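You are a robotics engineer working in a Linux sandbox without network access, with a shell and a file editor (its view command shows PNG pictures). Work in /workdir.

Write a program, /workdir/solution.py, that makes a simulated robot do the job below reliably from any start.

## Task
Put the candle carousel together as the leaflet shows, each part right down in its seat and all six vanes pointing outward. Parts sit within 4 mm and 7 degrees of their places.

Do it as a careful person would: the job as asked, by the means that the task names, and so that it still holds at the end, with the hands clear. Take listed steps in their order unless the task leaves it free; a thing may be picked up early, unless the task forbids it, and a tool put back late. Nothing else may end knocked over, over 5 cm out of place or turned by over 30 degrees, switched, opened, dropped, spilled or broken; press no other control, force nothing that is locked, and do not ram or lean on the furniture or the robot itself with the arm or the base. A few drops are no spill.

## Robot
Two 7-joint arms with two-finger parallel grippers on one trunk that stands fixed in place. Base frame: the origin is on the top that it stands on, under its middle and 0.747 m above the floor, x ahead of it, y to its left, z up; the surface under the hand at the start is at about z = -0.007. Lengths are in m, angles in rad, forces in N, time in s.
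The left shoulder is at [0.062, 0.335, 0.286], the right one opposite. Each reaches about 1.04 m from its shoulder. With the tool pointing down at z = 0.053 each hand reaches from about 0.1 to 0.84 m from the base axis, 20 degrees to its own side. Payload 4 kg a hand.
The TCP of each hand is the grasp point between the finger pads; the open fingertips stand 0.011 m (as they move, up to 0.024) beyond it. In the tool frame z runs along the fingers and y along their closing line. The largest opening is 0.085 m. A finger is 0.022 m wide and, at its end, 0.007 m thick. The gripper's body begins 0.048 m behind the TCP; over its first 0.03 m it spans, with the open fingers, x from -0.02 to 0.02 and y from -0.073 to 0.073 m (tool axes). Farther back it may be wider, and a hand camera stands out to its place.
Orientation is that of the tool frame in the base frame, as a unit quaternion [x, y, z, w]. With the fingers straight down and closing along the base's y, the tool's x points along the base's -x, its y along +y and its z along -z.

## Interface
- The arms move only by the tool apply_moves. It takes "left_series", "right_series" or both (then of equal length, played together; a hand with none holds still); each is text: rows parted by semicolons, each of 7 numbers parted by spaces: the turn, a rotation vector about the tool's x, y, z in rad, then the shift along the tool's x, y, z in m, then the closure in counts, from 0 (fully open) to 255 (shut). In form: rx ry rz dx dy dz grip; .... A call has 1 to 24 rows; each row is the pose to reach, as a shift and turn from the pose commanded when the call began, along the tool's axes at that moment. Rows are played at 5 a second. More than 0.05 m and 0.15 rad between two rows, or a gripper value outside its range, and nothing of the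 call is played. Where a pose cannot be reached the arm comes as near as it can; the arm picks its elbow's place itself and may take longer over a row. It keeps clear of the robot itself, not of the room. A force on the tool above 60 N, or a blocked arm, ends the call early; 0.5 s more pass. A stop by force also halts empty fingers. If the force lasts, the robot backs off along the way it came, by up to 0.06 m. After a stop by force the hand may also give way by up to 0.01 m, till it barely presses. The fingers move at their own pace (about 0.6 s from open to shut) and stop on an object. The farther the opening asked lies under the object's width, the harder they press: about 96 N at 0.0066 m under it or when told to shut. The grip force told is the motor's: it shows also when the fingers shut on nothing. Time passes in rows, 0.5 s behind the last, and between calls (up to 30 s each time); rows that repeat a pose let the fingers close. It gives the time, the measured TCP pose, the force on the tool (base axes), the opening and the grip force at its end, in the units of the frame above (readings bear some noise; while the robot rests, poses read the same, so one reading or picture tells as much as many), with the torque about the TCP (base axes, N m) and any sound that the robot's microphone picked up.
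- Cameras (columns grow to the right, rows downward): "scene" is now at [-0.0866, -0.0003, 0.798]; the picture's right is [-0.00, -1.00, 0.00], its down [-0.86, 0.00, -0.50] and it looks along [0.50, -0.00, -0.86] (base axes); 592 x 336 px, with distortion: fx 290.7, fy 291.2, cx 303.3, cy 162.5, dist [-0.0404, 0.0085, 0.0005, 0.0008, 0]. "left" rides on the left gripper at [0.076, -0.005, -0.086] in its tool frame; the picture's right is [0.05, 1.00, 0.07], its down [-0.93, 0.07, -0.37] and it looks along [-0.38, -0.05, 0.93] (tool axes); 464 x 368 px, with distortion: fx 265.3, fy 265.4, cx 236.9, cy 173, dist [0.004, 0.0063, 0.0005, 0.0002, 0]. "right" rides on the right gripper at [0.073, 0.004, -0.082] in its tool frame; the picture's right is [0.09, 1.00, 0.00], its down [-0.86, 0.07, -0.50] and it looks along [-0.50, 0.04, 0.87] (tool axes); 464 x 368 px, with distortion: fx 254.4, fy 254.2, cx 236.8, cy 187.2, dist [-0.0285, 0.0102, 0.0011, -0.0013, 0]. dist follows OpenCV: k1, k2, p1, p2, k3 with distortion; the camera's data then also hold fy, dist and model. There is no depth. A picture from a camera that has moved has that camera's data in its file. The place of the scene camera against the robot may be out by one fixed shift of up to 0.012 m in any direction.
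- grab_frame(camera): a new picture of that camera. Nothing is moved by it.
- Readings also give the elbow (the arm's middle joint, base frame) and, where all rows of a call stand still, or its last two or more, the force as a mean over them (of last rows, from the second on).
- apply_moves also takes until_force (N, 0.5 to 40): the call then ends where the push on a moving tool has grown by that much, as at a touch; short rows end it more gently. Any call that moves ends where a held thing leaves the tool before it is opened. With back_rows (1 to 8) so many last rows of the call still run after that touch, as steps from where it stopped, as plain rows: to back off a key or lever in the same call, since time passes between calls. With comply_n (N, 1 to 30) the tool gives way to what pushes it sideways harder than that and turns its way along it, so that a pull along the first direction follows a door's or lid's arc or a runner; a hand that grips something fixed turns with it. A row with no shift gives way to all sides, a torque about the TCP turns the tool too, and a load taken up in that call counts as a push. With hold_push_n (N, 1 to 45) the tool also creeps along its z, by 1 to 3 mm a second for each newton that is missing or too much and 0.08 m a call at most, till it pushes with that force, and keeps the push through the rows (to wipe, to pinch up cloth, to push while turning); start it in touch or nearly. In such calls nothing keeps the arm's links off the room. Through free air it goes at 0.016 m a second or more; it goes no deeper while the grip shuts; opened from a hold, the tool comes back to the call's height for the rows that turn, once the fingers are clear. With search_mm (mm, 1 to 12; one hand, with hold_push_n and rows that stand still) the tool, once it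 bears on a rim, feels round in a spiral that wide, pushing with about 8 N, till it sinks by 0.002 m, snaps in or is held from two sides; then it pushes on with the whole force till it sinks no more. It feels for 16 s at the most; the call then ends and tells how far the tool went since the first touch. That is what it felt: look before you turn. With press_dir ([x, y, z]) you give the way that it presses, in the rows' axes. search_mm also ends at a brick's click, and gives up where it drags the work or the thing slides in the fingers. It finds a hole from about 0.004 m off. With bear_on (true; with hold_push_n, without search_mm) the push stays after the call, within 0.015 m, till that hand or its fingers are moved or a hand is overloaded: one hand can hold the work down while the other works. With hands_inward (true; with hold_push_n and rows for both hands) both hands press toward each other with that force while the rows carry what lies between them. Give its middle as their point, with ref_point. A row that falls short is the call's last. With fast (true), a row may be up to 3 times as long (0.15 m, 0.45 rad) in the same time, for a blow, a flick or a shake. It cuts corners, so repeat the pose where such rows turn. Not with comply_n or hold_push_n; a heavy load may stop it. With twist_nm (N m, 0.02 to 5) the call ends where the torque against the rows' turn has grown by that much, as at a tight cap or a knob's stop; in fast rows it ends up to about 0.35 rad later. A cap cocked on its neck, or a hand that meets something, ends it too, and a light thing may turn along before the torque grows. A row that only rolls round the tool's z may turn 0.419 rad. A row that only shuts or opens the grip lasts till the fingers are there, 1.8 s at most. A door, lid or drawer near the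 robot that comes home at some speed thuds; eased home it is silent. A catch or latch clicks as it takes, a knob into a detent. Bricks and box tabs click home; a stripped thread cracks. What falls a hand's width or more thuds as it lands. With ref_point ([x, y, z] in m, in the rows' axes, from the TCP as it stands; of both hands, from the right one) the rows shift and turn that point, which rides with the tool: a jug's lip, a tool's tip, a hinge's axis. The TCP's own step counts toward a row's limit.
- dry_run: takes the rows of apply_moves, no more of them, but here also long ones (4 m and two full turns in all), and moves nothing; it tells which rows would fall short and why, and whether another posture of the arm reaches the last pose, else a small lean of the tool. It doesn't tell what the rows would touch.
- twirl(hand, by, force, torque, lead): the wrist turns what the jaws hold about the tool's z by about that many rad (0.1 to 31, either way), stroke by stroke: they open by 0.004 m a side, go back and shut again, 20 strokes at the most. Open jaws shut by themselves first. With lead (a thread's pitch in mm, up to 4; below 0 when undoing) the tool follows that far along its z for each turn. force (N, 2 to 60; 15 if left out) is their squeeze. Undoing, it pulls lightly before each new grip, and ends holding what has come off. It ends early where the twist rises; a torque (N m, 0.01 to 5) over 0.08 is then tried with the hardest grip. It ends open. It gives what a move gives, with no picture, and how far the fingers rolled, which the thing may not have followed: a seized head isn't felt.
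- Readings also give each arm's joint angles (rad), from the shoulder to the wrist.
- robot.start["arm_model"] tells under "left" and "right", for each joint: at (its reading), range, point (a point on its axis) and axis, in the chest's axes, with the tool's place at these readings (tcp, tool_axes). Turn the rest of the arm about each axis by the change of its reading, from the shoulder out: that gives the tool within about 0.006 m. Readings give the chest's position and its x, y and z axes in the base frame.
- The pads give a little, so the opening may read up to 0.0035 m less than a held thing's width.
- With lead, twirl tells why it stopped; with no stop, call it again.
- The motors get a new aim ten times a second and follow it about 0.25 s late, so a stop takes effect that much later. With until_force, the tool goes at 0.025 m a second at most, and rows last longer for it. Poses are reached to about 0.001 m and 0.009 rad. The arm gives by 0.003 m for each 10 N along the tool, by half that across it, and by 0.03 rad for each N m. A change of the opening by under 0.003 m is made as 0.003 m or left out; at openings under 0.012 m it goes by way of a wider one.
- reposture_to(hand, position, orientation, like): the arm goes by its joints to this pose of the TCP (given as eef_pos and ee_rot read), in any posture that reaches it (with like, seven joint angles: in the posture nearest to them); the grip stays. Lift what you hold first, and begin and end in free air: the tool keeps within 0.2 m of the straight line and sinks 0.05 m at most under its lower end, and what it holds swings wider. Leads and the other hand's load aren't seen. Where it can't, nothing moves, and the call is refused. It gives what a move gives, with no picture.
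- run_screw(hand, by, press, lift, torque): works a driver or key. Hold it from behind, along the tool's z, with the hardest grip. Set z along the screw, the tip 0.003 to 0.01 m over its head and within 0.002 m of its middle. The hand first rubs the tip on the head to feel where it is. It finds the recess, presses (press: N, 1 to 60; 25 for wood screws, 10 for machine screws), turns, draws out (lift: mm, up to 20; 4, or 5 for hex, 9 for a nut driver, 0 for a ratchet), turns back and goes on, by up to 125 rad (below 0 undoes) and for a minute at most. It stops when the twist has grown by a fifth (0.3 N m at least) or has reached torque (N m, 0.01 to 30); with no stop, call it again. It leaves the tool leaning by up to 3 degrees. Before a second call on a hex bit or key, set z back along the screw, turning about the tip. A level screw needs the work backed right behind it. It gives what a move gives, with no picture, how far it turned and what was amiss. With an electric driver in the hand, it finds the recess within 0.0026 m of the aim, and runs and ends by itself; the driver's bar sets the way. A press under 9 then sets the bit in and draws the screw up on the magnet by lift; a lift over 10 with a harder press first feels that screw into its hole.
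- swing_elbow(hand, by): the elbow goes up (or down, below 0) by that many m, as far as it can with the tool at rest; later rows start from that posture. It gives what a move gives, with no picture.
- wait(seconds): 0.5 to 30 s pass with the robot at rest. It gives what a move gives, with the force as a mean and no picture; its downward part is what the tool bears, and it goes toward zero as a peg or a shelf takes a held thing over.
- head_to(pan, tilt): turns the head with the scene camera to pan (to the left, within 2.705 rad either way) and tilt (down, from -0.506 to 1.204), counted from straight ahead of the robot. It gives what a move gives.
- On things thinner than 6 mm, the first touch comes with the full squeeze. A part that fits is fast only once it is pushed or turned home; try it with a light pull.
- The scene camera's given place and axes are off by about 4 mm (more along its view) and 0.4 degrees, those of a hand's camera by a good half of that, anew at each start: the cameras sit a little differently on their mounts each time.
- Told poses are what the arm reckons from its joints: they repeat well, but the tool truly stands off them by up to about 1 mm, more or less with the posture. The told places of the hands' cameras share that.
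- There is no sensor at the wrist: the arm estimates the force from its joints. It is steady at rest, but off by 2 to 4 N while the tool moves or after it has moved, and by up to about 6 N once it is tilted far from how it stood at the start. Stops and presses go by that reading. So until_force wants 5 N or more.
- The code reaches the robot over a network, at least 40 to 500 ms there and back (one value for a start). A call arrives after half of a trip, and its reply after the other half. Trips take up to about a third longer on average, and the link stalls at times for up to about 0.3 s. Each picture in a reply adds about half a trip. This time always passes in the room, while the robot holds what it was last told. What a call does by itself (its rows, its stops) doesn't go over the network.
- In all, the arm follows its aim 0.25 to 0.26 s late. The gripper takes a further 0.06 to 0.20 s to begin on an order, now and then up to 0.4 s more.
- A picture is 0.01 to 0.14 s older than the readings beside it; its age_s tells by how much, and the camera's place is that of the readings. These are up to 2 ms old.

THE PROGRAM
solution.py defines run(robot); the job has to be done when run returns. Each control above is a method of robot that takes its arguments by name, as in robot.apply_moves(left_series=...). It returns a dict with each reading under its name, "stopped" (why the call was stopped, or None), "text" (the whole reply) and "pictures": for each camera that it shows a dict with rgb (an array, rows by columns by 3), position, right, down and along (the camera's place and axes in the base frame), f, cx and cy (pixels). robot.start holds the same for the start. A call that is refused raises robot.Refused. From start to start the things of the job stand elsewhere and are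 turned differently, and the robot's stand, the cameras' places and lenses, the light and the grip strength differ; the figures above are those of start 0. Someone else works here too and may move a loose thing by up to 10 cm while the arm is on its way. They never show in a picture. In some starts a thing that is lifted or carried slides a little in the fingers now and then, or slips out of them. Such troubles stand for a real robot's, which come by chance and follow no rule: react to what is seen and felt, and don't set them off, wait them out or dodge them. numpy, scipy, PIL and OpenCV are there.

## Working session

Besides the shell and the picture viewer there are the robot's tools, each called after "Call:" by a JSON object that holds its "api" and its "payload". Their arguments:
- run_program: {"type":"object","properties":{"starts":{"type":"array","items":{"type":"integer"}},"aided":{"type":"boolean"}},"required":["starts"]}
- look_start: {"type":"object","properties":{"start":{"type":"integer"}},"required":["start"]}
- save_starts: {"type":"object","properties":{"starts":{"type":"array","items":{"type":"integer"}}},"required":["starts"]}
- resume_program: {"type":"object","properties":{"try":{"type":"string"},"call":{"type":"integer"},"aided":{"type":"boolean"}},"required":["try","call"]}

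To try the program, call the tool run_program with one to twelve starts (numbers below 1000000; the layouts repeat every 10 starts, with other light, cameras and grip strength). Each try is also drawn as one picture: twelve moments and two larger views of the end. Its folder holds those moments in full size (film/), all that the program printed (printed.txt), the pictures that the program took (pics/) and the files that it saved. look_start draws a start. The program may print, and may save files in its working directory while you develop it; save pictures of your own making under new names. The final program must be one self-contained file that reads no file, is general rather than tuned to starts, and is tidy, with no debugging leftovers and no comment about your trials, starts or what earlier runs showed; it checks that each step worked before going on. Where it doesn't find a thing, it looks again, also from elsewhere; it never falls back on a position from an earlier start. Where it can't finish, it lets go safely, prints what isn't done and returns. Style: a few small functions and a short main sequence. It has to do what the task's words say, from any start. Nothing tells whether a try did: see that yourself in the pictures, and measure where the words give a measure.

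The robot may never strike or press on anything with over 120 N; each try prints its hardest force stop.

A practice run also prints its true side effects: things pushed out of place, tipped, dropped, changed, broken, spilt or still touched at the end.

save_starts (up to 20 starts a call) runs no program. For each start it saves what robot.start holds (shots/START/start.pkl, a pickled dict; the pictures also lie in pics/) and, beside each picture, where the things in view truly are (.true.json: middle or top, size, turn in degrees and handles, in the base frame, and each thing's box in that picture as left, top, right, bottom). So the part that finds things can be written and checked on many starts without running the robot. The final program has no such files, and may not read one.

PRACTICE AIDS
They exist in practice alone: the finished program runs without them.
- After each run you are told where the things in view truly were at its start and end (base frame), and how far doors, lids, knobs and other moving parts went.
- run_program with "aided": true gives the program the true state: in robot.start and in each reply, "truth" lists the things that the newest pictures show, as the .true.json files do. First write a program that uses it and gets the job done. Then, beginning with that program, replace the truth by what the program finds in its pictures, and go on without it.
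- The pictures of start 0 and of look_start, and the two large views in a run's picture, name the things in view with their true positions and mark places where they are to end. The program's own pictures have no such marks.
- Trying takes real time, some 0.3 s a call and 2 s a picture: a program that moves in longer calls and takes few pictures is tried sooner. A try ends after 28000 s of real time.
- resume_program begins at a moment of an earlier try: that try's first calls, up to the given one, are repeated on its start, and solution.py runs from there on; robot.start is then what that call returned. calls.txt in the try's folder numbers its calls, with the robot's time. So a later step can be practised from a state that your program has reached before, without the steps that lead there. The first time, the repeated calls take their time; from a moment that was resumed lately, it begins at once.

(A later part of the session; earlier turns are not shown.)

```bash
cd /workdir && grep -v '^\s*$' runs/008_start32/printed.txt | grep -v ' mv ' | cut -c1-220
```

```text
calibrated 0.46059818317506684 0.9673876830293437 [ 0.39 -0.1  -0.01] [ 1.12  0.8  -0.27]
found leaflet [([0.57, -0.476, -0.011], [0.31, 0.13]), ([0.524, -0.413, -0.009], [0.32, 0.11])]
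found turntable [([0.198, 0.042, -0.008], [0.86, 0.53]), ([0.722, -0.196, 0.038], [0.27, 0.09])]
found vane [([0.692, -0.385, 0.008], [0.86, 0.54]), ([0.541, -0.316, 0.015], [0.85, 0.48]), ([0.686, -0.168, 0.015], [0.78, 0.48]), ([0.577, -0.279, 0.015], [0.81, 0.44]), ([0.65, -0.204, 0.015], [0.77, 0.45]), ([0.613, 
found rack [([0.662, -0.216, -0.009], [0.65, 0.26])]
found beam [([0.568, 0.003, -0.009], [0.81, 0.57])]
found hub [([0.49, -0.244, 0.015], [0.68, 0.61])]
found candle [([0.438, 0.148, -0.009], [0.45, 0.55]), ([0.307, 0.248, -0.009], [0.41, 0.6]), ([0.335, 0.131, -0.009], [0.41, 0.5]), ([0.366, 0.2, -0.008], [0.38, 0.59]), ([0.439, 0.136, -0.009], [0.07, 0.23])]
found post [([0.326, 0.064, -0.008], [0.52, 0.41]), ([0.261, 0.146, -0.008], [0.52, 0.39]), ([0.524, -0.313, -0.0], [0.38, 0.19])]
found fir [([0.219, -0.203, -0.009], [0.71, 0.24]), ([0.243, -0.392, -0.008], [-0.03, 0.12])]
found snowman [([0.348, -0.289, 0.003], [0.37, 0.13]), ([0.192, 0.184, -0.009], [0.34, 0.14])]
turntable 68.8
  plan turntable [0. 0. 0.]
  p13 approach turntable q 0.57 0.77 [-0.9 -2.   0.2] [0.  0.  0.8]
  p14 approach turntable q 0.58 0.77 [0.1 0.1 0.1] [0.  0.  0.7]
  gap 0.0107 0.011124958354837454
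  p15 in hand turntable q 0.50 0.00 [-0.3  0.2  0.6] [-0.1 -0.1  0.1]
  p16 in hand turntable q 0.46 0.00 [0.2 0.3 0.5] [-0.1  0.1  0. ]
  p16 carrier base q 0.54 0.54 [-0.7 -0.5  0.1] [-0.   0.  -0.1]
  p17 in hand turntable q 0.47 0.00 [ 0.1 -0.4 -0.3] [ 0.2 -0.2  0. ]
  p17 carrier base q 0.57 0.57 [0.3 0.1 0.2] [ 0.  -0.   0.1]
  PUSH turntable 1 short 0.9 [0.3 0.4]
  p18 carrier turntable q 0.59 0.56 [-0.4 -0.2  0.4] [-0.   0.  72.8]
  p18 seated turntable q 0.60 0.00 [-0.4 -0.2  0.6] [-0. -0. 73.]
fir 123.9
  plan fir [1.05 0.   0.4 ]
  p19 approach fir q 0.33 0.72 [-2.1 -2.2  0. ] [ 0.  -0.   0.4]
  p20 approach fir q 0.28 0.67 [-0.4  0.1  1. ] [-0.   0.  -0.1]
  gap 0.0248 0.02563577360027761
  p21 in hand fir q 0.33 0.00 [0.2 0.  1.5] [ 0. -0.  0.]
  p22 in hand fir q 0.39 0.00 [-0.8  0.   0.5] [-0.1 -0.6  0.1]
  p22 carrier turntable q 0.69 0.69 [-1.6 -0.8  0.4] [-0.2 -0.2 -2. ]
  p23 in hand fir q 0.40 0.00 [ 0.  -0.  -0.1] [0.  0.2 0. ]
  p23 carrier turntable q 0.70 0.70 [-0.5 -0.1 -0.1] [0.  0.1 0.3]
  PUSH fir 1 short -0.7 [0.7 0.4]
  p24 carrier turntable q 0.64 0.59 [ 0.8  0.1 -0.5] [-0.1  0.3 -1.3]
  p24 seated fir q 0.31 0.00 [0.7 0.2 0.3] [-0.3 -0.8 -0.1]
snowman 154.4
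  plan snowman [ 0.35 56.86  1.2 ]
  p25 approach snowman q 0.00 -1.00 [0. 0. 0.] [ 0. -0.  0.]
found vane [([0.692, -0.385, 0.008], [0.87, 0.56]), ([0.541, -0.316, 0.015], [0.85, 0.49]), ([0.577, -0.279, 0.015], [0.81, 0.44]), ([0.65, -0.204, 0.015], [0.79, 0.46]), ([0.686, -0.168, 0.016], [0.77, 0.48]), ([0.613, 
found rack [([0.663, -0.215, -0.009], [0.69, 0.25])]
found beam [([0.568, 0.003, -0.009], [0.81, 0.56])]
found hub [([0.489, -0.244, 0.015], [0.68, 0.57])]
found candle [([0.438, 0.147, -0.009], [0.43, 0.54]), ([0.307, 0.249, -0.009], [0.37, 0.57]), ([0.336, 0.131, -0.009], [0.41, 0.42]), ([0.366, 0.2, -0.009], [0.33, 0.47]), ([0.438, 0.153, -0.002], [0.07, 0.14])]
found post [([0.261, 0.146, -0.009], [0.51, 0.41]), ([0.326, 0.064, -0.009], [0.51, 0.39]), ([0.523, -0.311, 0.001], [0.31, 0.21])]
found snowman [([0.193, 0.191, -0.007], [0.44, 0.31]), ([0.347, -0.288, 0.003], [0.37, 0.13])]
snowman 179.8
  plan snowman [0.35 0.02 1.2 ]
  p33 approach snowman q 0.45 0.28 [-1.4 -0.9  0.3] [ 0.  -0.  -0.7]
found vane [([0.692, -0.385, 0.008], [0.86, 0.54]), ([0.541, -0.316, 0.015], [0.86, 0.45]), ([0.686, -0.168, 0.015], [0.77, 0.51]), ([0.577, -0.279, 0.015], [0.82, 0.44]), ([0.65, -0.204, 0.015], [0.79, 0.48]), ([0.613, 
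found rack [([0.665, -0.213, -0.009], [0.68, 0.25])]
found beam [([0.568, 0.003, -0.009], [0.81, 0.58])]
found hub [([0.49, -0.244, 0.015], [0.68, 0.59])]
found candle [([0.437, 0.148, -0.009], [0.49, 0.56]), ([0.307, 0.248, -0.009], [0.42, 0.64]), ([0.336, 0.131, -0.009], [0.38, 0.47]), ([0.366, 0.201, -0.009], [0.25, 0.53]), ([0.438, 0.153, -0.002], [0.06, 0.15])]
found post [([0.261, 0.146, -0.008], [0.52, 0.43]), ([0.326, 0.064, -0.008], [0.52, 0.4]), ([0.523, -0.312, 0.001], [0.32, 0.22])]
found snowman [([0.349, -0.289, 0.003], [0.37, 0.15]), ([0.19, 0.188, -0.01], [0.37, 0.15])]
snowman 220.7
  plan snowman [ 0.35 56.87  1.2 ]
  p41 approach snowman q 0.00 -1.00 [0. 0. 0.] [-0.  0. -0.]
found vane [([0.692, -0.384, 0.008], [0.86, 0.57]), ([0.541, -0.316, 0.016], [0.85, 0.47]), ([0.686, -0.168, 0.016], [0.78, 0.5]), ([0.613, -0.242, 0.015], [0.79, 0.47]), ([0.65, -0.204, 0.015], [0.77, 0.47]), ([0.578, -
found rack [([0.621, -0.234, -0.009], [0.61, 0.27])]
found beam [([0.568, 0.003, -0.009], [0.81, 0.59])]
found hub [([0.49, -0.244, 0.015], [0.69, 0.58])]
found candle [([0.438, 0.147, -0.009], [0.42, 0.64]), ([0.335, 0.131, -0.01], [0.44, 0.47]), ([0.366, 0.2, -0.009], [0.42, 0.5]), ([0.307, 0.248, -0.009], [0.38, 0.49]), ([0.436, 0.168, -0.008], [0.04, 0.15])]
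found post [([0.261, 0.146, -0.009], [0.54, 0.41]), ([0.326, 0.064, -0.009], [0.5, 0.39]), ([0.713, -0.112, -0.0], [0.27, 0.08])]
found snowman [([0.193, 0.191, -0.008], [0.41, 0.29]), ([0.348, -0.289, 0.003], [0.37, 0.14])]
candle 262.1
  plan candle [0. 0. 0.]
  p49 approach candle q 0.55 0.34 [-1.7 -0.8 -0. ] [ 0.  0. -0.]
  p50 approach candle q 0.58 0.52 [-0.4 -0.8 -0.3] [ 0.   0.  -0.3]
  gap 0.0127 0.012382562342775601
  p51 in hand candle q 0.28 0.00 [ 0.5  0.  -0.3] [ 0.2  2.3 -0. ]
  p52 in hand candle q 0.28 0.00 [ 1.6  0.1 -0. ] [-0.1  2.4  0. ]
  p52 carrier base q 0.54 0.54 [-0.2  0.2  0.1] [ 0. -0.  0.]
  p53 in hand candle q 0.29 0.00 [ 3.2 -0.   0.4] [-0.2  4.   0.1]
  p53 carrier base q 0.53 0.53 [-0.1 -0.1  0.3] [-0. -0.  0.]
  PUSH candle 1 short 9.0 [ 0.1 -0.3]
  p55 in hand candle q 0.30 0.00 [ 2.8  0.1 -0.2] [ 0.1  4.3 -0. ]
  p55 carrier base q 0.53 0.53 [-0.7 -0.4 -0. ] [-0.  -0.  -0.1]
  PUSH candle 2 short 9.0 [0.4 0.6]
  p57 in hand candle q 0.26 0.00 [-0.3  0.3  0.7] [-0.2 -0.7  0. ]
  p57 carrier base q 0.52 0.52 [ 0.3  0.1 -0.3] [-0. -0. -0.]
  PUSH candle 3 short 8.8 [-0.3 -0.4]
  p59 in hand candle q 0.22 0.00 [ 0.2  0.  -0.3] [-0.2  0.8  0.1]
  p59 carrier base q 0.53 0.53 [-0.   0.2  0.5] [ 0. -0. -0.]
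  PUSH candle 4 short 8.5 [0.5 0.3]
  p61 seated candle q 0.07 0.00 [ 1.1  1.6 -0. ] [-0.1 -0.1  0. ]
candle 318.4
  plan candle [0.   0.   0.04]
  p62 approach candle q 0.44 0.44 [-0.9 -1.  -0. ] [ 0.   0.  -0.1]
  p63 approach candle q 0.46 0.54 [-0.2 -0.3 -0. ] [-0.  -0.  -0.2]
  gap 0.0127 0.012382562342775601
  p64 in hand candle q 0.22 0.00 [ 0.1  0.3 -0.3] [-0.   1.2 -0. ]
  p65 in hand candle q 0.34 0.00 [-1.8  0.1 -0.4] [-0.  -0.9  0. ]
  p65 carrier base q 0.47 0.47 [ 0.6  1.1 -0.5] [ 0.  -0.   0.2]
  p66 in hand candle q 0.52 0.00 [0.3 0.3 0.3] [-0.1  0.6 -0. ]
  p66 carrier base q 0.45 0.45 [-0.   0.  -0.2] [ 0.  -0.  -0.1]
  PUSH candle 1 short 9.4 [0.6 0.5]
  p68 in hand candle q 0.39 0.00 [ 0.3 -0.4 -0.2] [0.2 0.6 0. ]
  p68 carrier base q 0.45 0.45 [0.2 0.  0.3] [-0. -0. -0.]
  PUSH candle 2 short -1.6 [-0.4 -0.2]
  p69 seated candle q 0.32 0.00 [ 1.6 -1.6 -0.1] [-0.1  0.   0.2]
candle 349.8
  plan candle [0.  0.  0.1]
  p70 approach candle q 0.44 0.47 [-0.8 -0.7 -0.1] [0.  0.  0.7]
  p71 approach candle q 0.51 0.60 [-0.9 -1.9 -0.4] [-0.   0.   0.7]
  gap 0.0127 0.012382562342775601
  p72 in hand candle q 0.28 0.00 [-0.9  0.4 -0.4] [-0.5  0.2 -0. ]
  p73 in hand candle q 0.22 0.00 [0.2 0.3 0.2] [-0.3  0.9 -0. ]
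  p73 carrier base q 0.44 0.44 [-1.1 -1.2 -0. ] [ 0. -0.  0.]
  p74 in hand candle q 0.32 0.00 [ 0.1 -0.1  0. ] [ 0.2  0.7 -0. ]
  p74 carrier base q 0.38 0.38 [-0.2 -0.3  0.2] [ 0. -0.  0.]
  PUSH candle 1 short 8.7 [-0.1 -0. ]
  p76 in hand candle q 0.35 0.00 [ 0.1 -0.2  0. ] [-0.   0.2  0. ]
  p76 carrier base q 0.39 0.39 [0.1 0.  0.2] [ 0. -0.  0.]
  PUSH candle 2 short 8.8 [-0.3  0.4]
  p78 in hand candle q 0.28 0.00 [-0.1 -0.   0.4] [ 0.   0.1 -0. ]
  p78 carrier base q 0.39 0.39 [-0.2 -0.  -0.2] [ 0. -0.  0.]
  PUSH candle 3 short 9.1 [ 0.5 -0.5]
  p80 in hand candle q 0.31 0.00 [-0.2 -0.3  0.7] [ 0.2 -0.1 -0. ]
  p80 carrier base q 0.40 0.40 [ 0.1  0.1 -0.3] [ 0.  -0.   0.1]
  PUSH candle 4 short -2.2 [-0.2 -0. ]
  p81 seated candle q 0.47 0.00 [2.4 1.1 0.1] [0.7 0.4 0.1]
candle 389.2
  plan candle [0.   0.   0.12]
  p82 approach candle q 0.60 0.44 [-1.1 -2.7 -0.1] [ 0.   0.  -1.5]
  p83 approach candle q 0.59 0.62 [-0.  -0.8 -0.3] [-0.   0.  -1.4]
  gap 0.0127 0.012382562342775601
  p84 in hand candle q 0.16 0.00 [-0.8  0.5 -0.3] [-0.5  0.2  0. ]
  p85 in hand candle q 0.30 0.00 [ 0.2  0.7 -0.2] [-0.5  1.2 -0. ]
  p85 carrier base q 0.40 0.40 [0.1 1.4 0.5] [-0.  -0.  -0.2]
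  p86 in hand candle q 0.24 0.00 [ 0.1 -0.6 -0. ] [ 0.3 -0.1  0. ]
  p86 carrier base q 0.38 0.38 [0.5 0.6 0.2] [-0.  -0.  -0.2]
  PUSH candle 1 short 8.5 [-0.5  0.1]
  p88 in hand candle q 0.30 0.00 [-0.  -0.4  0.4] [0.6 0.3 0. ]
  p88 carrier base q 0.35 0.35 [-0.3  0.  -0.1] [-0.  -0.   0.2]
  PUSH candle 2 short 8.2 [-0.1  0.6]
  p90 in hand candle q 0.37 0.00 [-0.2  0.1  0.4] [-0.2 -0.   0. ]
  p90 carrier base q 0.37 0.37 [ 0.   0.1 -0. ] [-0.  -0.  -0.1]
  PUSH candle 3 short 8.0 [-0.  0.]
  p92 in hand candle q 0.33 0.00 [-0.3 -0.5  0. ] [0.4 0.4 0. ]
  p92 carrier base q 0.38 0.38 [-0.2 -0.1  0. ] [-0.  -0.   0.1]
  PUSH candle 4 short 9.6 [ 1.4 -0.6]
  p94 seated candle q 0.33 0.00 [ 3.4 -2.7 -0.1] [-0.4 -0.8 -0.5]
post 428.8
  plan post [0. 0. 0.]
  p95 approach post q 0.29 0.57 [-0.9 -1.5  0.1] [-0.  -0.   0.7]
  p96 approach post q 0.36 0.62 [-0.2 -0.3  0.6] [ 0.  -0.   0.7]
  gap 0.0168 0.016445590611498844
  p97 in hand post q 0.26 0.00 [ 0.2 -0.5 -0.9] [ 0.3 -0.  -0.1]
  p98 in hand post q 0.26 0.00 [ 0.5  0.5 -1.2] [-0.3 -0.1  0. ]
  p98 carrier base q 0.30 0.30 [ 1.1 -1.3  0.1] [ 0.  -0.  -0.1]
  p99 in hand post q 0.30 0.00 [ 0.1 -0.4 -0.4] [ 0.2 -0.2  0. ]
  p99 carrier base q 0.42 0.42 [ 0.  -1.  -0.8] [0. 0. 0.]
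  PUSH post 1 short 3.5 [0.8 0.6]
  p100 seated post q 0.23 0.00 [1.1 0.3 0.1] [ 0.2 -1.  -0.5]
post 456.4
  plan post [0. 0. 0.]
  p101 approach post q 0.30 0.57 [-0.2 -0.8  0.1] [0.  0.  0.1]
  p102 approach post q 0.30 0.63 [-0.4 -0.3  0.5] [-0.  -0.   0.2]
  gap 0.0168 0.016445590611498844
  p103 in hand post q 0.29 0.00 [-0.8  0.1 -0.5] [ 0.2 -0.4 -0. ]
  p104 in hand post q 0.26 0.00 [ 0.5  0.2 -1.4] [-0.   0.1 -0. ]
  p104 carrier base q 0.39 0.39 [-0.6  1.7  0.1] [-0. -0. -0.]
  p105 in hand post q 0.31 0.00 [ 1.1  0.2 -1. ] [0.  0.5 0. ]
  p105 carrier base q 0.36 0.36 [-0.1 -0.3  0.1] [-0. -0.  0.]
  PUSH post 1 short 2.8 [ 0.8 -0.3]
  p106 seated post q 0.25 0.00 [ 3.6 -0.1  0.4] [-0.5 -1.9 -0.3]
beam 482.1
  plan beam [0.   0.04 0.44]
  p107 approach beam q 0.66 0.75 [-1.6 -1.4  0.6] [ 0.   0.  -0.1]
  p108 approach beam q 0.68 0.75 [ 0.1 -0.4  0.6] [0. 0. 0.]
  gap 0.024 0.024184692075733594
  p109 in hand beam q 0.63 0.00 [-0.1  0.3  0.9] [-0.3  0.3 -0. ]
  p110 in hand beam q 0.56 0.00 [-0.5 -0.1  1.1] [-0.  -0.2 -0. ]
  p110 carrier base q 0.36 0.36 [ 0.9  0.1 -0.4] [-0.  -0.   0.1]
  p111 in hand beam q 0.54 0.00 [-0.1  0.7 -0.1] [-0.5 -0.1  0.1]
  p111 carrier base q 0.39 0.39 [-0.3  0.1 -0.1] [ 0.  -0.  -0.1]
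  PUSH beam 1 short 8.5 [0.1 0.3]
  p113 in hand beam q 0.28 0.00 [-0.1 -0.4 -0.3] [ 0.2  1.2 -0.3]
  p113 carrier base q 0.40 0.40 [0.4 0.4 0.2] [ 0.  -0.   0.1]
  PUSH beam 2 short 23.3 [0.4 0.2]
  p115 in hand beam q 0.35 0.00 [ 0.6  0.1 -0.3] [-0.1  2.   0. ]
  p115 carrier base q 0.40 0.40 [-0.1 -0.2 -0.3] [-0.  -0.  -0.2]
  PUSH beam 3 short 8.3 [ 0.2 -0.5]
  p117 in hand beam q 0.42 0.00 [-0.6 -0.5  1.3] [ 0.3 -3.5  0.3]
  p117 carrier base q 0.38 0.38 [-0.1  0.2  0.2] [-0. -0.  0.]
  PUSH beam 4 short -1.0 [-0.2  0.3]
  p118 seated beam q 0.57 0.00 [-0.1 -0.2  0.4] [ 0.5  0.2 -0. ]
hub 533.0
  plan hub [ 2.09 60.35  0.13]
REFUSED it found no way there; nothing moved [[ 0.88  0.89  0.    2.24 -1.53 -2.09 -3.12]]
  p119 approach hub q 0.00 -1.00 [0. 0. 0.] [ 0. -0. -0.]
found vane [([0.692, -0.385, 0.008], [0.86, 0.54]), ([0.541, -0.316, 0.015], [0.86, 0.46]), ([0.65, -0.204, 0.015], [0.78, 0.47]), ([0.577, -0.279, 0.015], [0.83, 0.42]), ([0.686, -0.168, 0.015], [0.77, 0.47]), ([0.613, 
found rack [([0.667, -0.211, -0.009], [0.66, 0.26])]
found hub [([0.49, -0.244, 0.015], [0.71, 0.58]), ([0.547, -0.321, 0.016], [0.28, 0.14])]
found snowman [([0.375, -0.312, 0.003], [0.34, 0.13]), ([0.195, 0.184, -0.009], [0.33, 0.14])]
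hub 557.3
  plan hub [ 2.09 60.36  0.13]
REFUSED it found no way there; nothing moved [[ 0.88  0.89  0.    2.24 -1.53 -2.09 -3.12]]
  p127 approach hub q 0.00 -1.00 [0. 0. 0.] [ 0.  0. -0.]
found vane [([0.692, -0.384, 0.008], [0.85, 0.53]), ([0.541, -0.316, 0.015], [0.86, 0.47]), ([0.577, -0.279, 0.015], [0.8, 0.43]), ([0.613, -0.241, 0.014], [0.8, 0.43]), ([0.65, -0.204, 0.014], [0.77, 0.45]), ([0.686, -0
found rack [([0.621, -0.234, -0.008], [0.63, 0.29])]
found hub [([0.489, -0.244, -0.009], [0.7, 0.57])]
found snowman [([0.197, 0.183, -0.009], [0.32, 0.18]), ([0.364, -0.301, 0.003], [0.36, 0.12])]
hub 596.9
  plan hub [0.   0.07 0.  ]
  p135 approach hub q 0.58 0.61 [-1.  -0.1  0.9] [-0.   0.  -0.2]
  p136 approach hub q 0.60 0.60 [0.  0.4 0.3] [-0.  0.  0.]
  gap 0.0535 0.053786755176431514
  p137 in hand hub q 0.61 0.00 [-0.4  0.2 -0. ] [-0.   0.4  0. ]
  p138 in hand hub q 0.56 0.00 [-0.7 -0.2  0. ] [ 0.2 -0.3  0. ]
  p138 carrier turntable q 0.61 0.61 [ 1.2 -0.5  0.4] [-0.5  0.2  0. ]
  p139 in hand hub q 0.53 0.00 [-0.   0.2 -0. ] [0.3 0.1 0.1]
  p139 carrier turntable q 0.66 0.66 [ 0.  -0.2  0.1] [0.  0.3 2.6]
  PUSH hub 1 short 14.4 [0.9 1. ]
  p141 in hand hub q 0.51 0.00 [-0.  -0.1 -0.3] [ 0.  -0.1  0. ]
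  p141 carrier turntable q 0.61 0.61 [-0.1 -0.3  0.2] [-0.2  0.1 -1. ]
  PUSH hub 2 short -2.6 [-0.2  0. ]
  p142 carrier hub q 0.22 0.09 [-2.2 -2.3 -0.2] [-2.4  1.5  0.2]
  p142 seated hub q 0.58 0.00 [-2.7 -2.4 -1.2] [ 1.  -1.5  0.1]
vane 644.3
  plan vane [0.  1.3 0. ]
  p143 approach vane q 0.59 0.75 [-0.2 -1.4  0.5] [-1.8 -1.9  0.5]
  p144 approach vane q 0.56 0.71 [-0.   0.5 -0.5] [ 0.8  0.9 -0.2]
  gap 0.0092 0.0092869217570817
  p145 in hand vane q 0.37 0.00 [-1.1  0.4  0.1] [ 0.8 -1.1  0.1]
  p146 in hand vane q 0.45 0.00 [-0.6 -0.   0.1] [ 0.3 -0.3 -0.1]
  p146 carrier hub q 0.54 0.54 [0.5 0.8 0.1] [-0.3 -0.7  0.1]
  p147 in hand vane q 0.49 0.00 [ 0.1 -0.4 -0.6] [ 0.6  0.1 -0.2]
  p147 carrier hub q 0.59 0.59 [-0.1  0.1  0.1] [0.1 0.4 0.1]
  PUSH vane 1 short 2.3 [0.  0.3]
  p148 carrier hub q 0.56 0.34 [ 0.  -0.3 -0.1] [-0.9 -0.  -0.7]
  p148 seated vane q 0.52 0.00 [0.5 0.  0. ] [ 0.7 -2.7 -1. ]
vane 680.0
  plan vane [0.   0.21 0.14]
  p149 approach vane q 0.48 0.73 [-2.  -0.9  0.3] [-2.3  2.   0.2]
  p150 approach vane q 0.46 0.67 [ 0.2 -0.3  0.7] [0.5 0.6 0.2]
  gap 0.0092 0.0092869217570817
  p151 in hand vane q 0.33 0.00 [-0.7  0.4  0.2] [-0.4 -1.3  0.3]
  p152 in hand vane q 0.31 0.00 [-0.1 -0.1  0.4] [-0.1 -0.5 -0.6]
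  p152 carrier hub q 0.64 0.64 [2.4 1.  0.1] [ 0.5 -0.7  0.1]
  p153 in hand vane q 0.41 0.00 [0.  0.1 0.3] [-0.1 -0.3 -0.3]
  p153 carrier hub q 0.54 0.54 [-0.1  0.2  0.2] [ 0.   0.6 -0. ]
  PUSH vane 1 short 0.8 [-0.3  0.3]
  p154 carrier hub q 0.59 0.23 [-0.1  0.1  0. ] [-0.3  0.8 -0.7]
  p154 seated vane q 0.40 0.00 [-0.1 -0.2  0.3] [-0.5  1.  -0.7]
vane 711.6
  plan vane [0.   0.2  1.24]
  p155 approach vane q 0.56 0.71 [-2.2 -0.8  0.3] [-0.6  0.1 -1. ]
  p156 approach vane q 0.53 0.65 [-0.2 -0.3  0.9] [0.6 0.5 0.2]
  gap 0.0092 0.0092869217570817
  p157 in hand vane q 0.27 0.00 [-0.6  0.2 -0. ] [-0.  -0.8  0. ]
  p158 in hand vane q 0.54 0.00 [-0.5  0.3  0.4] [-0.   0.1 -0.1]
  p158 carrier hub q 0.51 0.51 [-1.5  0.2 -0.2] [-0.2 -0.8 -0.1]
  p159 in hand vane q 0.52 0.00 [ 0.   0.  -0.1] [ 0.2 -0.5 -0.3]
  p159 carrier hub q 0.52 0.52 [-0.3 -0.2  0.5] [-0.6  0.4  0.3]
  PUSH vane 1 short 1.3 [-0.4 -0.6]
  p160 carrier hub q 0.52 0.17 [ 0.  -0.2 -0.2] [-0.4 -0.1 -0.7]
  p160 seated vane q 0.44 0.00 [1.  0.6 0.3] [-1.7 -1.9 -0.7]
vane 744.9
  plan vane [0.   0.2  2.76]
  p161 approach vane q 0.50 0.71 [-2.9 -1.8  0.4] [-1.   0.5 -0.8]
  p162 approach vane q 0.50 0.67 [-0.3  0.1  0.7] [ 0.7 -0.2  0.2]
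  gap 0.0092 0.0092869217570817
  p163 in hand vane q 0.40 0.00 [-0.3  0.1  0. ] [-0.2 -0.2  0.2]
  p164 in hand vane q 0.42 0.00 [-0.7 -0.   0.6] [-0.2 -0.4 -0.3]
  p164 carrier hub q 0.39 0.39 [ 1.1 -1.7  0. ] [-1.6  1.1 -0.1]
  p165 in hand vane q 0.29 0.00 [-0.4  0.4  0.9] [-0.1 -0.2 -0.1]
  p165 carrier hub q 0.48 0.48 [ 1.   0.4 -0.4] [ 2.4 -1.1  0.2]
  PUSH vane 1 short 0.1 [0.7 0.6]
  p166 carrier hub q 0.49 0.22 [-0.  -0.1  0. ] [ 0.3  0.9 -0.2]
  p166 seated vane q 0.48 0.00 [-0.7 -1.3  0.5] [ 1.9  3.2 -0.4]
vane 777.9
  plan vane [0.   0.19 2.71]
  p167 approach vane q 0.43 0.72 [-3.5 -2.   0.2] [-0.5  0.1 -0.7]
  p168 approach vane q 0.53 0.66 [-0.6 -0.3  1. ] [0.4 0.1 0.4]
  gap 0.0092 0.0092869217570817
  p169 in hand vane q 0.40 0.00 [-0.   0.1  0.1] [-0.  -0.1  0.4]
  p170 in hand vane q 0.47 0.00 [ 0.2 -0.1  0.4] [ 0.1 -0.4 -0.2]
  p170 carrier hub q 0.49 0.49 [-1.7  0.4 -0.1] [ 1.   0.8 -0.6]
  p171 in hand vane q 0.47 0.00 [-0.5  0.2 -0.1] [-0.1 -0.2  0.2]
  p171 carrier hub q 0.47 0.47 [-0.1 -0.5  0.1] [-0.1 -0.2  0.2]
  PUSH vane 1 short 1.6 [0.8 0.1]
  p172 carrier hub q 0.45 0.13 [ 0.2  0.1 -0.1] [1.3 0.4 0.6]
  p172 seated vane q 0.41 0.00 [-0.5 -0.3  0.2] [2.2 0.3 0.4]
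vane 805.4
  plan vane [0.   0.09 5.82]
  p173 approach vane q 0.38 0.70 [-3.8 -1.4  0. ] [-1.3  1.3 -1.4]
  p174 approach vane q 0.48 0.66 [-0.9 -0.9  0.9] [ 0.3 -0.1  1.1]
  gap 0.0092 0.0092869217570817
  p175 in hand vane q 0.36 0.00 [-0.4  0.5 -0. ] [-0.5 -0.5  0.4]
  p176 in hand vane q 0.42 0.00 [0.5 0.1 0.3] [ 0.1 -0.2 -0.4]
  p176 carrier hub q 0.16 0.16 [0.6 1.3 0.5] [ 0.8 -0.8  1. ]
  p177 in hand vane q 0.43 0.00 [-0.3 -0.4 -0.5] [ 0.1  0.  -0.7]
  p177 carrier hub q 0.46 0.46 [ 0.4  1.1 -0.5] [-1.2 -0.3 -1.3]
  PUSH vane 1 short 1.9 [ 0.2 -0.3]
  p178 carrier hub q 0.40 0.16 [-0.1  0.   0.2] [-1.4  0.  -0.6]
  p178 seated vane q 0.38 0.00 [-0.4 -0.6 -0. ] [-0.5 -0.  -0.9]
```

View /workdir/runs/008_start32/film.png

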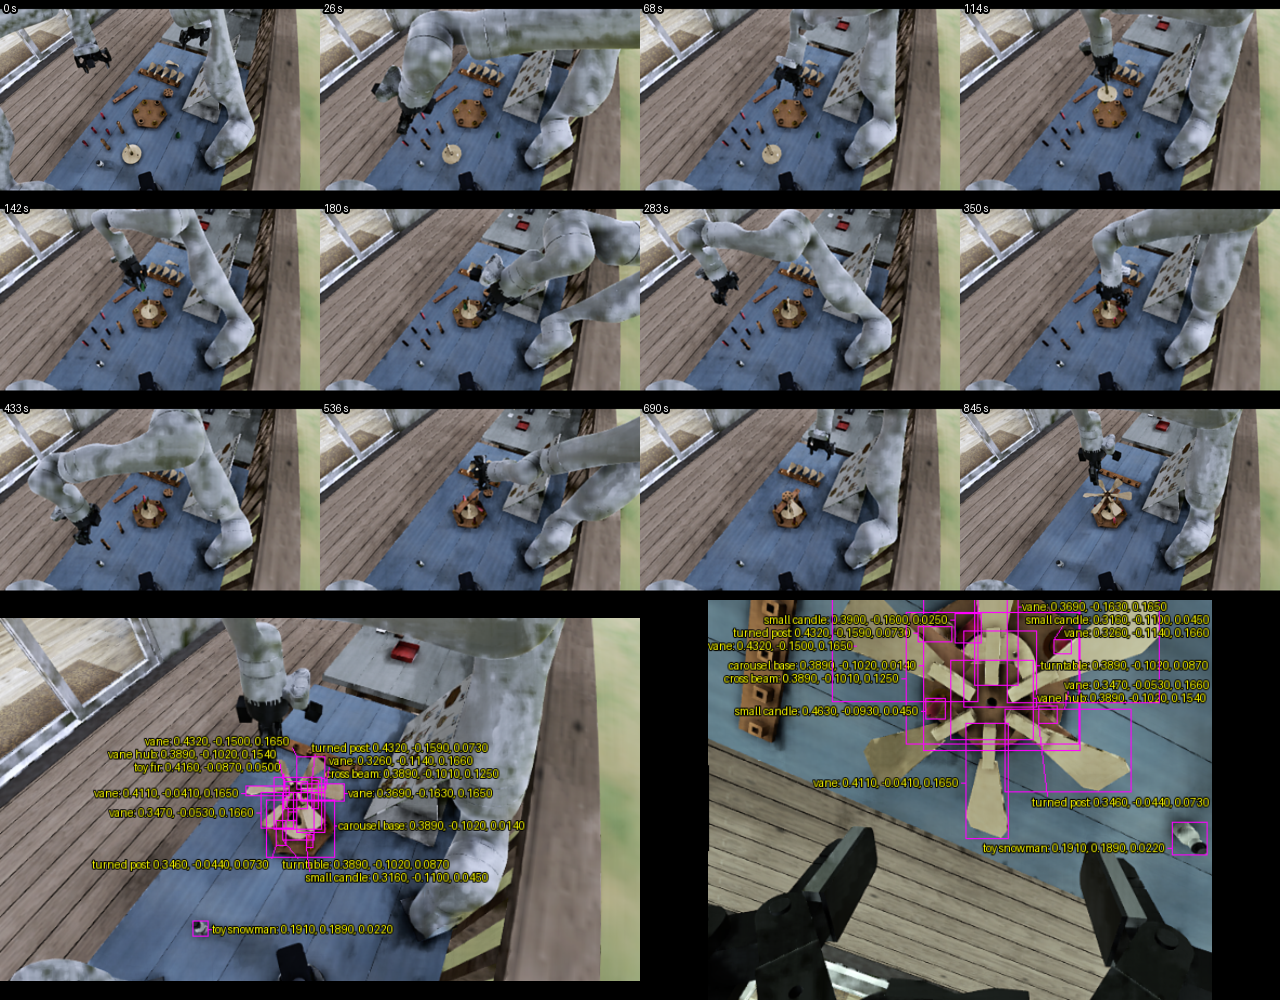

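```bash
cd /workdir && grep -v '^\s*$' runs/008_start31/printed.txt | cut -c1-200 | head -90
```

```text
      mv t=6 [ 456. -297.  280.] e [-0.  0.  0.] [ 0. -0.  0.] F [0.1, -0.1, 0.2] gap 85.1 [-0.8  0.7 -1.5  1.6  0.7  1.5  2.3]   
      mv t=14 [ 419. -412.  371.] e [ 0.   0.4 -0.9] [-0.   0.1 -0. ] F [2.4, -1.8, -2.8] gap 85.1 [-0.2 -0.2  0.   1.9  0.   1.  -0. ] swing  
      mv t=17 [ 648. -396.  372.] e [ 0.3 -0.1 -0.1] [-0.1  0.  -0.2] F [0.4, 0.1, -2.2] gap 85.1 [-0.1  0.4 -0.   1.3  0.   1.  -0. ] swing  
      mv t=19 [ 649. -177.  372.] e [ 0.3  1.  -0.3] [-0.   0.2 -0.3] F [2.3, -1.3, -2.5] gap 85.1 [ 0.2  0.4 -0.   1.2  0.   1.1 -0. ] swing  
      mv t=22 [ 450. -191.  373.] e [ 0.1 -0.4  0.6] [ 0. -0. -0.] F [1.3, -0.1, -2.5] gap 85.1 [ 0.3 -0.1 -0.1  1.8 -0.   0.9  0. ] swing  
      mv t=25 [398.  36. 372.] e [-0.5  0.  -0.5] [ 0.1  0.1 -0.1] F [3.0, -0.2, -2.7] gap 85.1 [ 0.8  0.1 -0.1  1.6  0.   1.  -0. ] swing  
      mv t=27 [227. 110. 373.] e [-1.1  0.3  0.4] [-0.1  0.1 -0.2] F [2.5, -1.6, -1.5] gap 85.1 [ 1.2  0.1 -0.   1.7  0.   1.  -0. ] swing  
      mv t=30 [ 202. -126.  372.] e [-0.1 -0.1  0.1] [-0.1  0.1  0.1] F [0.2, 0.3, -2.3] gap 85.1 [ 1.  -0.5 -0.   2.1  0.   1.1  0. ] swing  
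      mv t=45 [417. -52. 204.] e [-0.2 -0.1 -0.2] [0.1 0.1 0.2] F [1.9, 1.7, 0.8] gap 85.1 [ 0.9  0.7  0.   1.4  0.3  1.5 -2.4] swing  
      mv t=46 [417. -52. 109.] e [ 0.3  0.  -0.7] [-0.1  0.1  0.2] F [1.2, 1.7, 0.0] gap 85.1 [ 0.9  0.8  0.   1.5  0.4  1.2 -2.5]   
      mv t=48 [417. -52. 205.] e [-0.3  0.2  0.3] [0.2 0.1 0.2] F [1.0, 1.5, -1.0] gap 85.1 [ 0.9  0.7  0.   1.4  0.3  1.5 -2.4]   
      mv t=54 [417. -52. 203.] e [-0.4  0.1  0.4] [-0.3  0.1 -0.1] F [0.0, 0.6, -3.6] gap 85.1 [ 0.7  0.4 -0.   1.7  0.1  1.  -0.9] swing  
      mv t=54 [416. -53. 169.] e [-0.9 -0.3 -0.3] [-0.   0.1 -0.2] F [1.5, 0.2, -1.4] gap 85.1 [ 0.7  0.4 -0.   1.8  0.1  0.9 -0.9]   
      mv t=56 [417. -53. 203.] e [ 0.  -0.3  0.5] [ 0.1 -0.  -0.2] F [2.1, 1.2, -1.8] gap 85.1 [ 0.7  0.4 -0.   1.7  0.1  1.  -0.9]   
      mv t=60 [417. -52. 203.] e [-0.1  0.3  0.1] [ 0.   0.2 -0.2] F [1.4, 1.0, -0.8] gap 85.1 [ 0.7  0.5 -0.   1.5  0.1  1.3  0.4] swing  
      mv t=61 [417. -52. 149.] e [-0.1  0.5  0. ] [-0.   0.3 -0.2] F [0.1, 0.4, -1.4] gap 85.1 [ 0.7  0.6 -0.   1.6  0.1  1.1  0.4]   
      mv t=63 [417. -52. 203.] e [-0.4  0.3 -0.1] [ 0.2  0.1 -0.2] F [2.8, -1.0, -1.2] gap 85.1 [ 0.7  0.5 -0.   1.5  0.1  1.3  0.4]   
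      mv t=69 [417. -52. 205.] e [0.4 0.  0.2] [-0.1 -0.1  0.1] F [1.2, 1.2, -3.6] gap 85.1 [ 0.3  0.6 -0.1  1.6 -0.5  1.2  2.1] swing  
      mv t=70 [417. -53. 109.] e [-0.3 -0.6 -0.2] [-0.1  0.   0.1] F [1.4, -0.8, -1.6] gap 85.1 [ 0.3  0.7 -0.1  1.7 -0.5  1.   2.3]   
calibrated 0.03534225297479498 0.9570964708653759 [ 0.42 -0.05  0.  ] [1.4  1.37 3.92]
found leaflet [([0.485, -0.401, -0.0], [0.55, 0.14])]
found turntable [([0.206, 0.043, 0.004], [0.57, 0.36]), ([0.77, -0.205, 0.006], [0.33, 0.1])]
found vane [([0.539, -0.322, 0.023], [0.75, 0.48]), ([0.732, -0.138, 0.022], [0.73, 0.47]), ([0.579, -0.286, 0.024], [0.74, 0.44]), ([0.694, -0.175, 0.023], [0.73, 0.44]), ([0.656, -0.212, 0.023], [0.
found rack [([0.622, -0.243, 0.002], [0.75, 0.26])]
found beam [([0.537, 0.041, 0.003], [0.59, 0.52])]
found hub [([0.527, -0.196, -0.001], [0.64, 0.52])]
found candle [([0.263, 0.176, 0.003], [0.44, 0.74]), ([0.327, 0.242, 0.003], [0.38, 0.66]), ([0.363, 0.149, 0.003], [0.35, 0.63]), ([0.304, 0.157, 0.003], [0.33, 0.58]), ([0.361, 0.153, 0.01], [0.14, 
found post [([0.409, 0.161, 0.003], [0.53, 0.4]), ([0.332, 0.105, 0.003], [0.54, 0.36]), ([0.719, -0.118, 0.012], [0.25, 0.25])]
found fir [([0.16, 0.149, 0.003], [0.7, 0.28])]
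found snowman [([0.125, -0.098, 0.001], [0.55, 0.39]), ([0.804, -0.109, 0.015], [0.3, 0.06])]
turntable 70.2
  plan turntable [0. 0. 0.]
      mv t=95 [417. -53. 216.] e [-0.3 -0.4  0.5] [-0.2 -0.1  0. ] F [3.0, 1.3, -1.8] gap 85.1 [ 0.3  0.5 -0.1  1.6 -0.5  1.3  2.1]   
      mv t=102 [206.  43. 213.] e [-0.1  0.1  0.1] [-0.1  0.1  0.1] F [3.3, 0.3, -1.0] gap 85.1 [ 1.2  0.3 -0.   1.8  0.   1.  -0.1] swing  
  p13 approach turntable q 0.58 0.47 [0.1 1.6 3.1] [-0.  -0.  -0.9]
      mv t=104 [206.  44. 197.] e [-0.4  0.  -0.4] [-0.3  0.2  0.1] F [1.9, -0.3, -1.1] gap 27.3 [ 1.2  0.3 -0.   1.8  0.   1.  -0.1]   
  p14 approach turntable q 0.66 0.47 [0.2 0.4 1.1] [-0.   0.  -0.1]
      mv t=105 [206.  45. 188.] e [-0.3  0.1 -0.3] [-0.3  0.2  0.1] F [2.9, -0.3, 2.0] gap 27.3 [ 1.2  0.4 -0.   1.8  0.   1.  -0.1]   
      mv t=109 [206.  44. 122.] e [-0.1 -0.3 -0.2] [-0.3  0.2  0.1] F [2.6, 0.2, 0.3] gap 27.5 [ 1.2  0.5 -0.   1.9  0.   0.8 -0.1] {'until_force': 6}  
      mv t=110 [207.  45. 122.] e [ 0.1 -0.2 -0.3] [-0.2 -0.1 -0. ] F [2.7, 0.8, 0.1] gap 11.2 [ 1.2  0.5 -0.   1.9  0.   0.8 -0.1]   
  gap 0.0112 0.011006609414951822
  p15 in hand turntable q 0.56 0.00 [ 1.  -0.5  1.8] [0.4 0.8 0. ]
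      mv t=112 [206.  45. 148.] e [-0.4  0.5  0.3] [-0.  -0.2 -0. ] F [2.0, 0.0, -2.2] gap 11.2 [ 1.2  0.4 -0.   1.9  0.   0.8 -0.1]   
      mv t=113 [206.  44. 307.] e [-0.2 -0.5  0.8] [-0.  -0.2 -0. ] F [1.2, 0.6, -2.1] gap 11.2 [ 1.2  0.2 -0.1  1.6  0.   1.3 -0.1]   
      mv t=116 [419. -52. 306.] e [ 0.5 -0.5  0.3] [-0.1  0.1 -0.1] F [1.5, 1.6, -0.4] gap 11.2 [ 0.7  0.4 -0.   1.4  0.   1.4 -0. ] swing  
      mv t=117 [418. -52. 190.] e [-0.  -0.3 -0.1] [-0.1  0.   0.1] F [2.8, 1.8, -1.0] gap 11.2 [ 0.6  0.5 -0.   1.6  0.   1.  -0. ]   
  p16 in hand turntable q 0.54 0.00 [-0.9  0.1  1.2] [-0.1 -0.5 -0. ]
  p16 carrier base q 0.03 0.03 [ 0.6 -0.6 -0.3] [0.  0.  0.7]
      mv t=119 [419. -52. 165.] e [-0.3  0.  -0. ] [ 0.   0.1 -0.2] F [1.3, 0.3, 0.5] gap 11.2 [ 0.6  0.5 -0.   1.7  0.   1.  -0. ]   
  p17 in hand turntable q 0.55 0.00 [ 0.3  0.1 -0.2] [ 0.  -0.4 -0.1]
  p17 carrier base q 0.02 0.02 [-0.1 -0.8 -0. ] [-0.   0.  -0.2]
      mv t=120 [418. -54. 165.] e [-0.4 -0.2  0.1] [ 0.1 -0.1  0.1] F [0.5, -0.2, -0.2] gap 11.2 [ 0.6  0.5 -0.   1.7  0.   0.9 -0. ]   
      mv t=122 [418. -53. 153.] e [ 0.2  0.4 17.8] [ 0.1 -0.1  0.1] F [0.1, 1.2, 0.5] gap 11.2 [ 0.6  0.5 -0.   1.7  0.   0.9 -0. ] {'until_force': 7} stopped in row 1 (right hand): the force on the t
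  PUSH turntable 1 short 12.8 [0.2 0.4]
      mv t=123 [417. -54. 165.] e [-0.5  0.   0.4] [ 0.1 -0.1  0.1] F [2.3, -0.5, -2.5] gap 11.2 [ 0.6  0.5 -0.   1.7  0.   0.9 -0. ]   
  p19 in hand turntable q 0.59 0.00 [ 0.1  0.5 -0.1] [-0.2 -0.3  0. ]
  p19 carrier base q 0.02 0.02 [-0.9 -0.9 -0. ] [ 0.  -0.  -0.3]
      mv t=125 [416. -55. 164.] e [-0.6 -0.3 -0. ] [-0.3  0.1 -0.1] F [1.3, 1.3, -2.3] gap 11.2 [ 0.6  0.5 -0.   1.7  0.   0.9 -0. ]   
      mv t=126 [416. -55. 153.] e [-0.1  0.3 17.7] [-0.3  0.1 -0.1] F [1.5, -2.2, 0.6] gap 11.2 [ 0.6  0.5 -0.   1.7  0.   0.9 -0. ] {'until_force': 7} stopped in row 1 (right hand): the force on the 
  PUSH turntable 2 short 12.7 [-0.1  0.3]
      mv t=128 [416. -56. 165.] e [-0.3 -0.6  0.4] [ 0.2  0.1 -0.2] F [1.8, 0.0, -2.1] gap 11.2 [ 0.6  0.5 -0.   1.7  0.   0.9 -0. ]   
  p21 in hand turntable q 0.57 0.00 [-0.2 -0.1  0.2] [ 0. -0. -0.]
  p21 carrier base q 0.02 0.02 [-1.2 -0.2 -0.2] [ 0.  -0.  -0.8]
      mv t=129 [415. -56. 164.] e [-0.1 -0.7 -0. ] [0.2 0.3 0.2] F [2.7, 0.3, -2.7] gap 11.2 [ 0.6  0.5 -0.   1.7  0.   0.9 -0. ]   
      mv t=131 [415. -56. 153.] e [ 0.2 -0.3 17.6] [ 0.2  0.3 -0.3] F [3.0, -1.4, 1.5] gap 11.2 [ 0.6  0.5 -0.   1.7  0.   0.9 -0. ] {'until_force': 7} stopped in row 1 (right hand): the force on the 
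  PUSH turntable 3 short 12.6 [ 0.2 -0.3]
      mv t=132 [414. -56. 164.] e [-1.1 -0.7 -0.1] [ 0.2 -0.2  0.2] F [1.8, 1.4, -3.9] gap 11.2 [ 0.6  0.5 -0.   1.7  0.   0.9 -0. ]   
  p23 in hand turntable q 0.59 0.00 [ 0.4  0.2 -0.1] [-0.1  0.  -0. ]
  p23 carrier base q 0.03 0.03 [-1.  -0.6 -0.1] [ 0.  -0.  -0.2]
      mv t=134 [413. -56. 164.] e [-0.7 -0.1 -0.4] [ 0.2 -0.2  0.4] F [1.7, 1.2, -1.8] gap 11.2 [ 0.6  0.5 -0.   1.7  0.   0.9 -0. ]   
      mv t=135 [413. -56. 153.] e [-0.6 -0.3 17.9] [ 0.2 -0.2  0.4] F [0.5, 1.7, 0.9] gap 11.2 [ 0.6  0.5 -0.   1.8  0.   0.9 -0. ] {'until_force': 7} stopped in row 1 (right hand): the force on the t
  PUSH turntable 4 short 12.9 [-0.6 -0.3]
      mv t=137 [414. -56. 164.] e [ 0.5  0.3 -0.2] [-0.4 -0.  -0.5] F [2.9, 1.5, -1.2] gap 11.2 [ 0.6  0.5 -0.   1.7  0.   0.9 -0.1]   
      mv t=138 [414. -56. 164.] e [ 0.4  0.3 -0.3] [-0.4 -0.  -0.5] F [3.0, 1.5, -0.7] gap 20.0 [ 0.6  0.5 -0.   1.7  0.   0.9 -0.1]   
      mv t=139 [414. -56. 185.] e [0.3 0.2 0.5] [-0.4 -0.  -0.5] F [-0.3, 0.4, -1.4] gap 20.0 [ 0.6  0.4 -0.   1.7  0.   1.  -0.1]   
      mv t=140 [414. -56. 241.] e [0.1 0.1 0. ] [-0.4 -0.  -0.5] F [1.7, 0.3, -1.9] gap 20.0 [ 0.6  0.4 -0.   1.6  0.   1.2 -0.1]   
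      mv t=141 [413. -56. 242.] e [-0.4  0.1  0.3] [-0.4 -0.  -0.3] F [2.9, 0.6, -1.5] gap 85.1 [ 0.6  0.4 -0.   1.6  0.   1.2 -0.1]   
  p25 carrier turntable q 0.13 0.12 [ 1.2 -1.1 -0.1] [  0.3  -1.1 -90. ]
  p25 seated turntable q 0.13 0.00 [ 2.3 -1.4  0.2] [  0.4  -1.6 -89.4]
fir 141.4
  plan fir [1.05 0.   0.41]
      mv t=144 [413. -56. 241.] e [-0.4  0.2  0.1] [-0.4 -0.  -0.3] F [3.1, 0.6, -1.5] gap 85.1 [ 0.6  0.4 -0.   1.6  0.   1.2 -0.1]   
      mv t=147 [161. 156. 243.] e [-0.5 -0.5 -0.8] [-0.  0.  0.] F [2.4, 0.9, -0.2] gap 85.1 [ 1.4  0.9 -0.   0.7  0.   2.   0. ] swing  
  p26 approach fir q 0.22 0.65 [-0.4  0.9 -0. ] [-0.   0.  -0.2]
      mv t=149 [160. 158. 105.] e [-0.4 -0.5 -0.1] [-0.1  0.1  0. ] F [3.0, -0.6, -0.2] gap 41.6 [ 1.4  1.  -0.   0.9  0.   1.7  0. ]   
  p27 approach fir q 0.14 0.57 [-0.3  0.7 -0.2] [-0.  -0.  -0.1]
      mv t=151 [160. 157. 105.] e [-0.3 -0.6  0.1] [-0.  -0.  -0.1] F [3.4, -1.2, 0.2] gap 85.1 [ 1.4  1.  -0.   0.9  0.   1.7  0. ]   
      mv t=153 [160. 158. 244.] e [-0.4 -0.2  0. ] [ 0.1 -0.  -0.1] F [3.6, -0.5, -2.1] gap 85.1 [ 1.4  0.9 -0.   0.7  0.   2.   0. ]   
      mv t=158 [ 418. -413.  373.] e [-0.3 -0.4  0.3] [ 0.1 -0.   0.2] F [0.9, 1.4, 0.2] gap 85.1 [-0.2 -0.2  0.1  1.9  0.   1.  -0. ] swing  
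      mv t=160 [ 648. -396.  372.] e [-0.4  0.2 -0.4] [ 0.1 -0.1  0. ] F [0.9, -0.3, -1.0] gap 85.1 [-0.1  0.3  0.   1.3 -0.   1.   0. ] swing  
```

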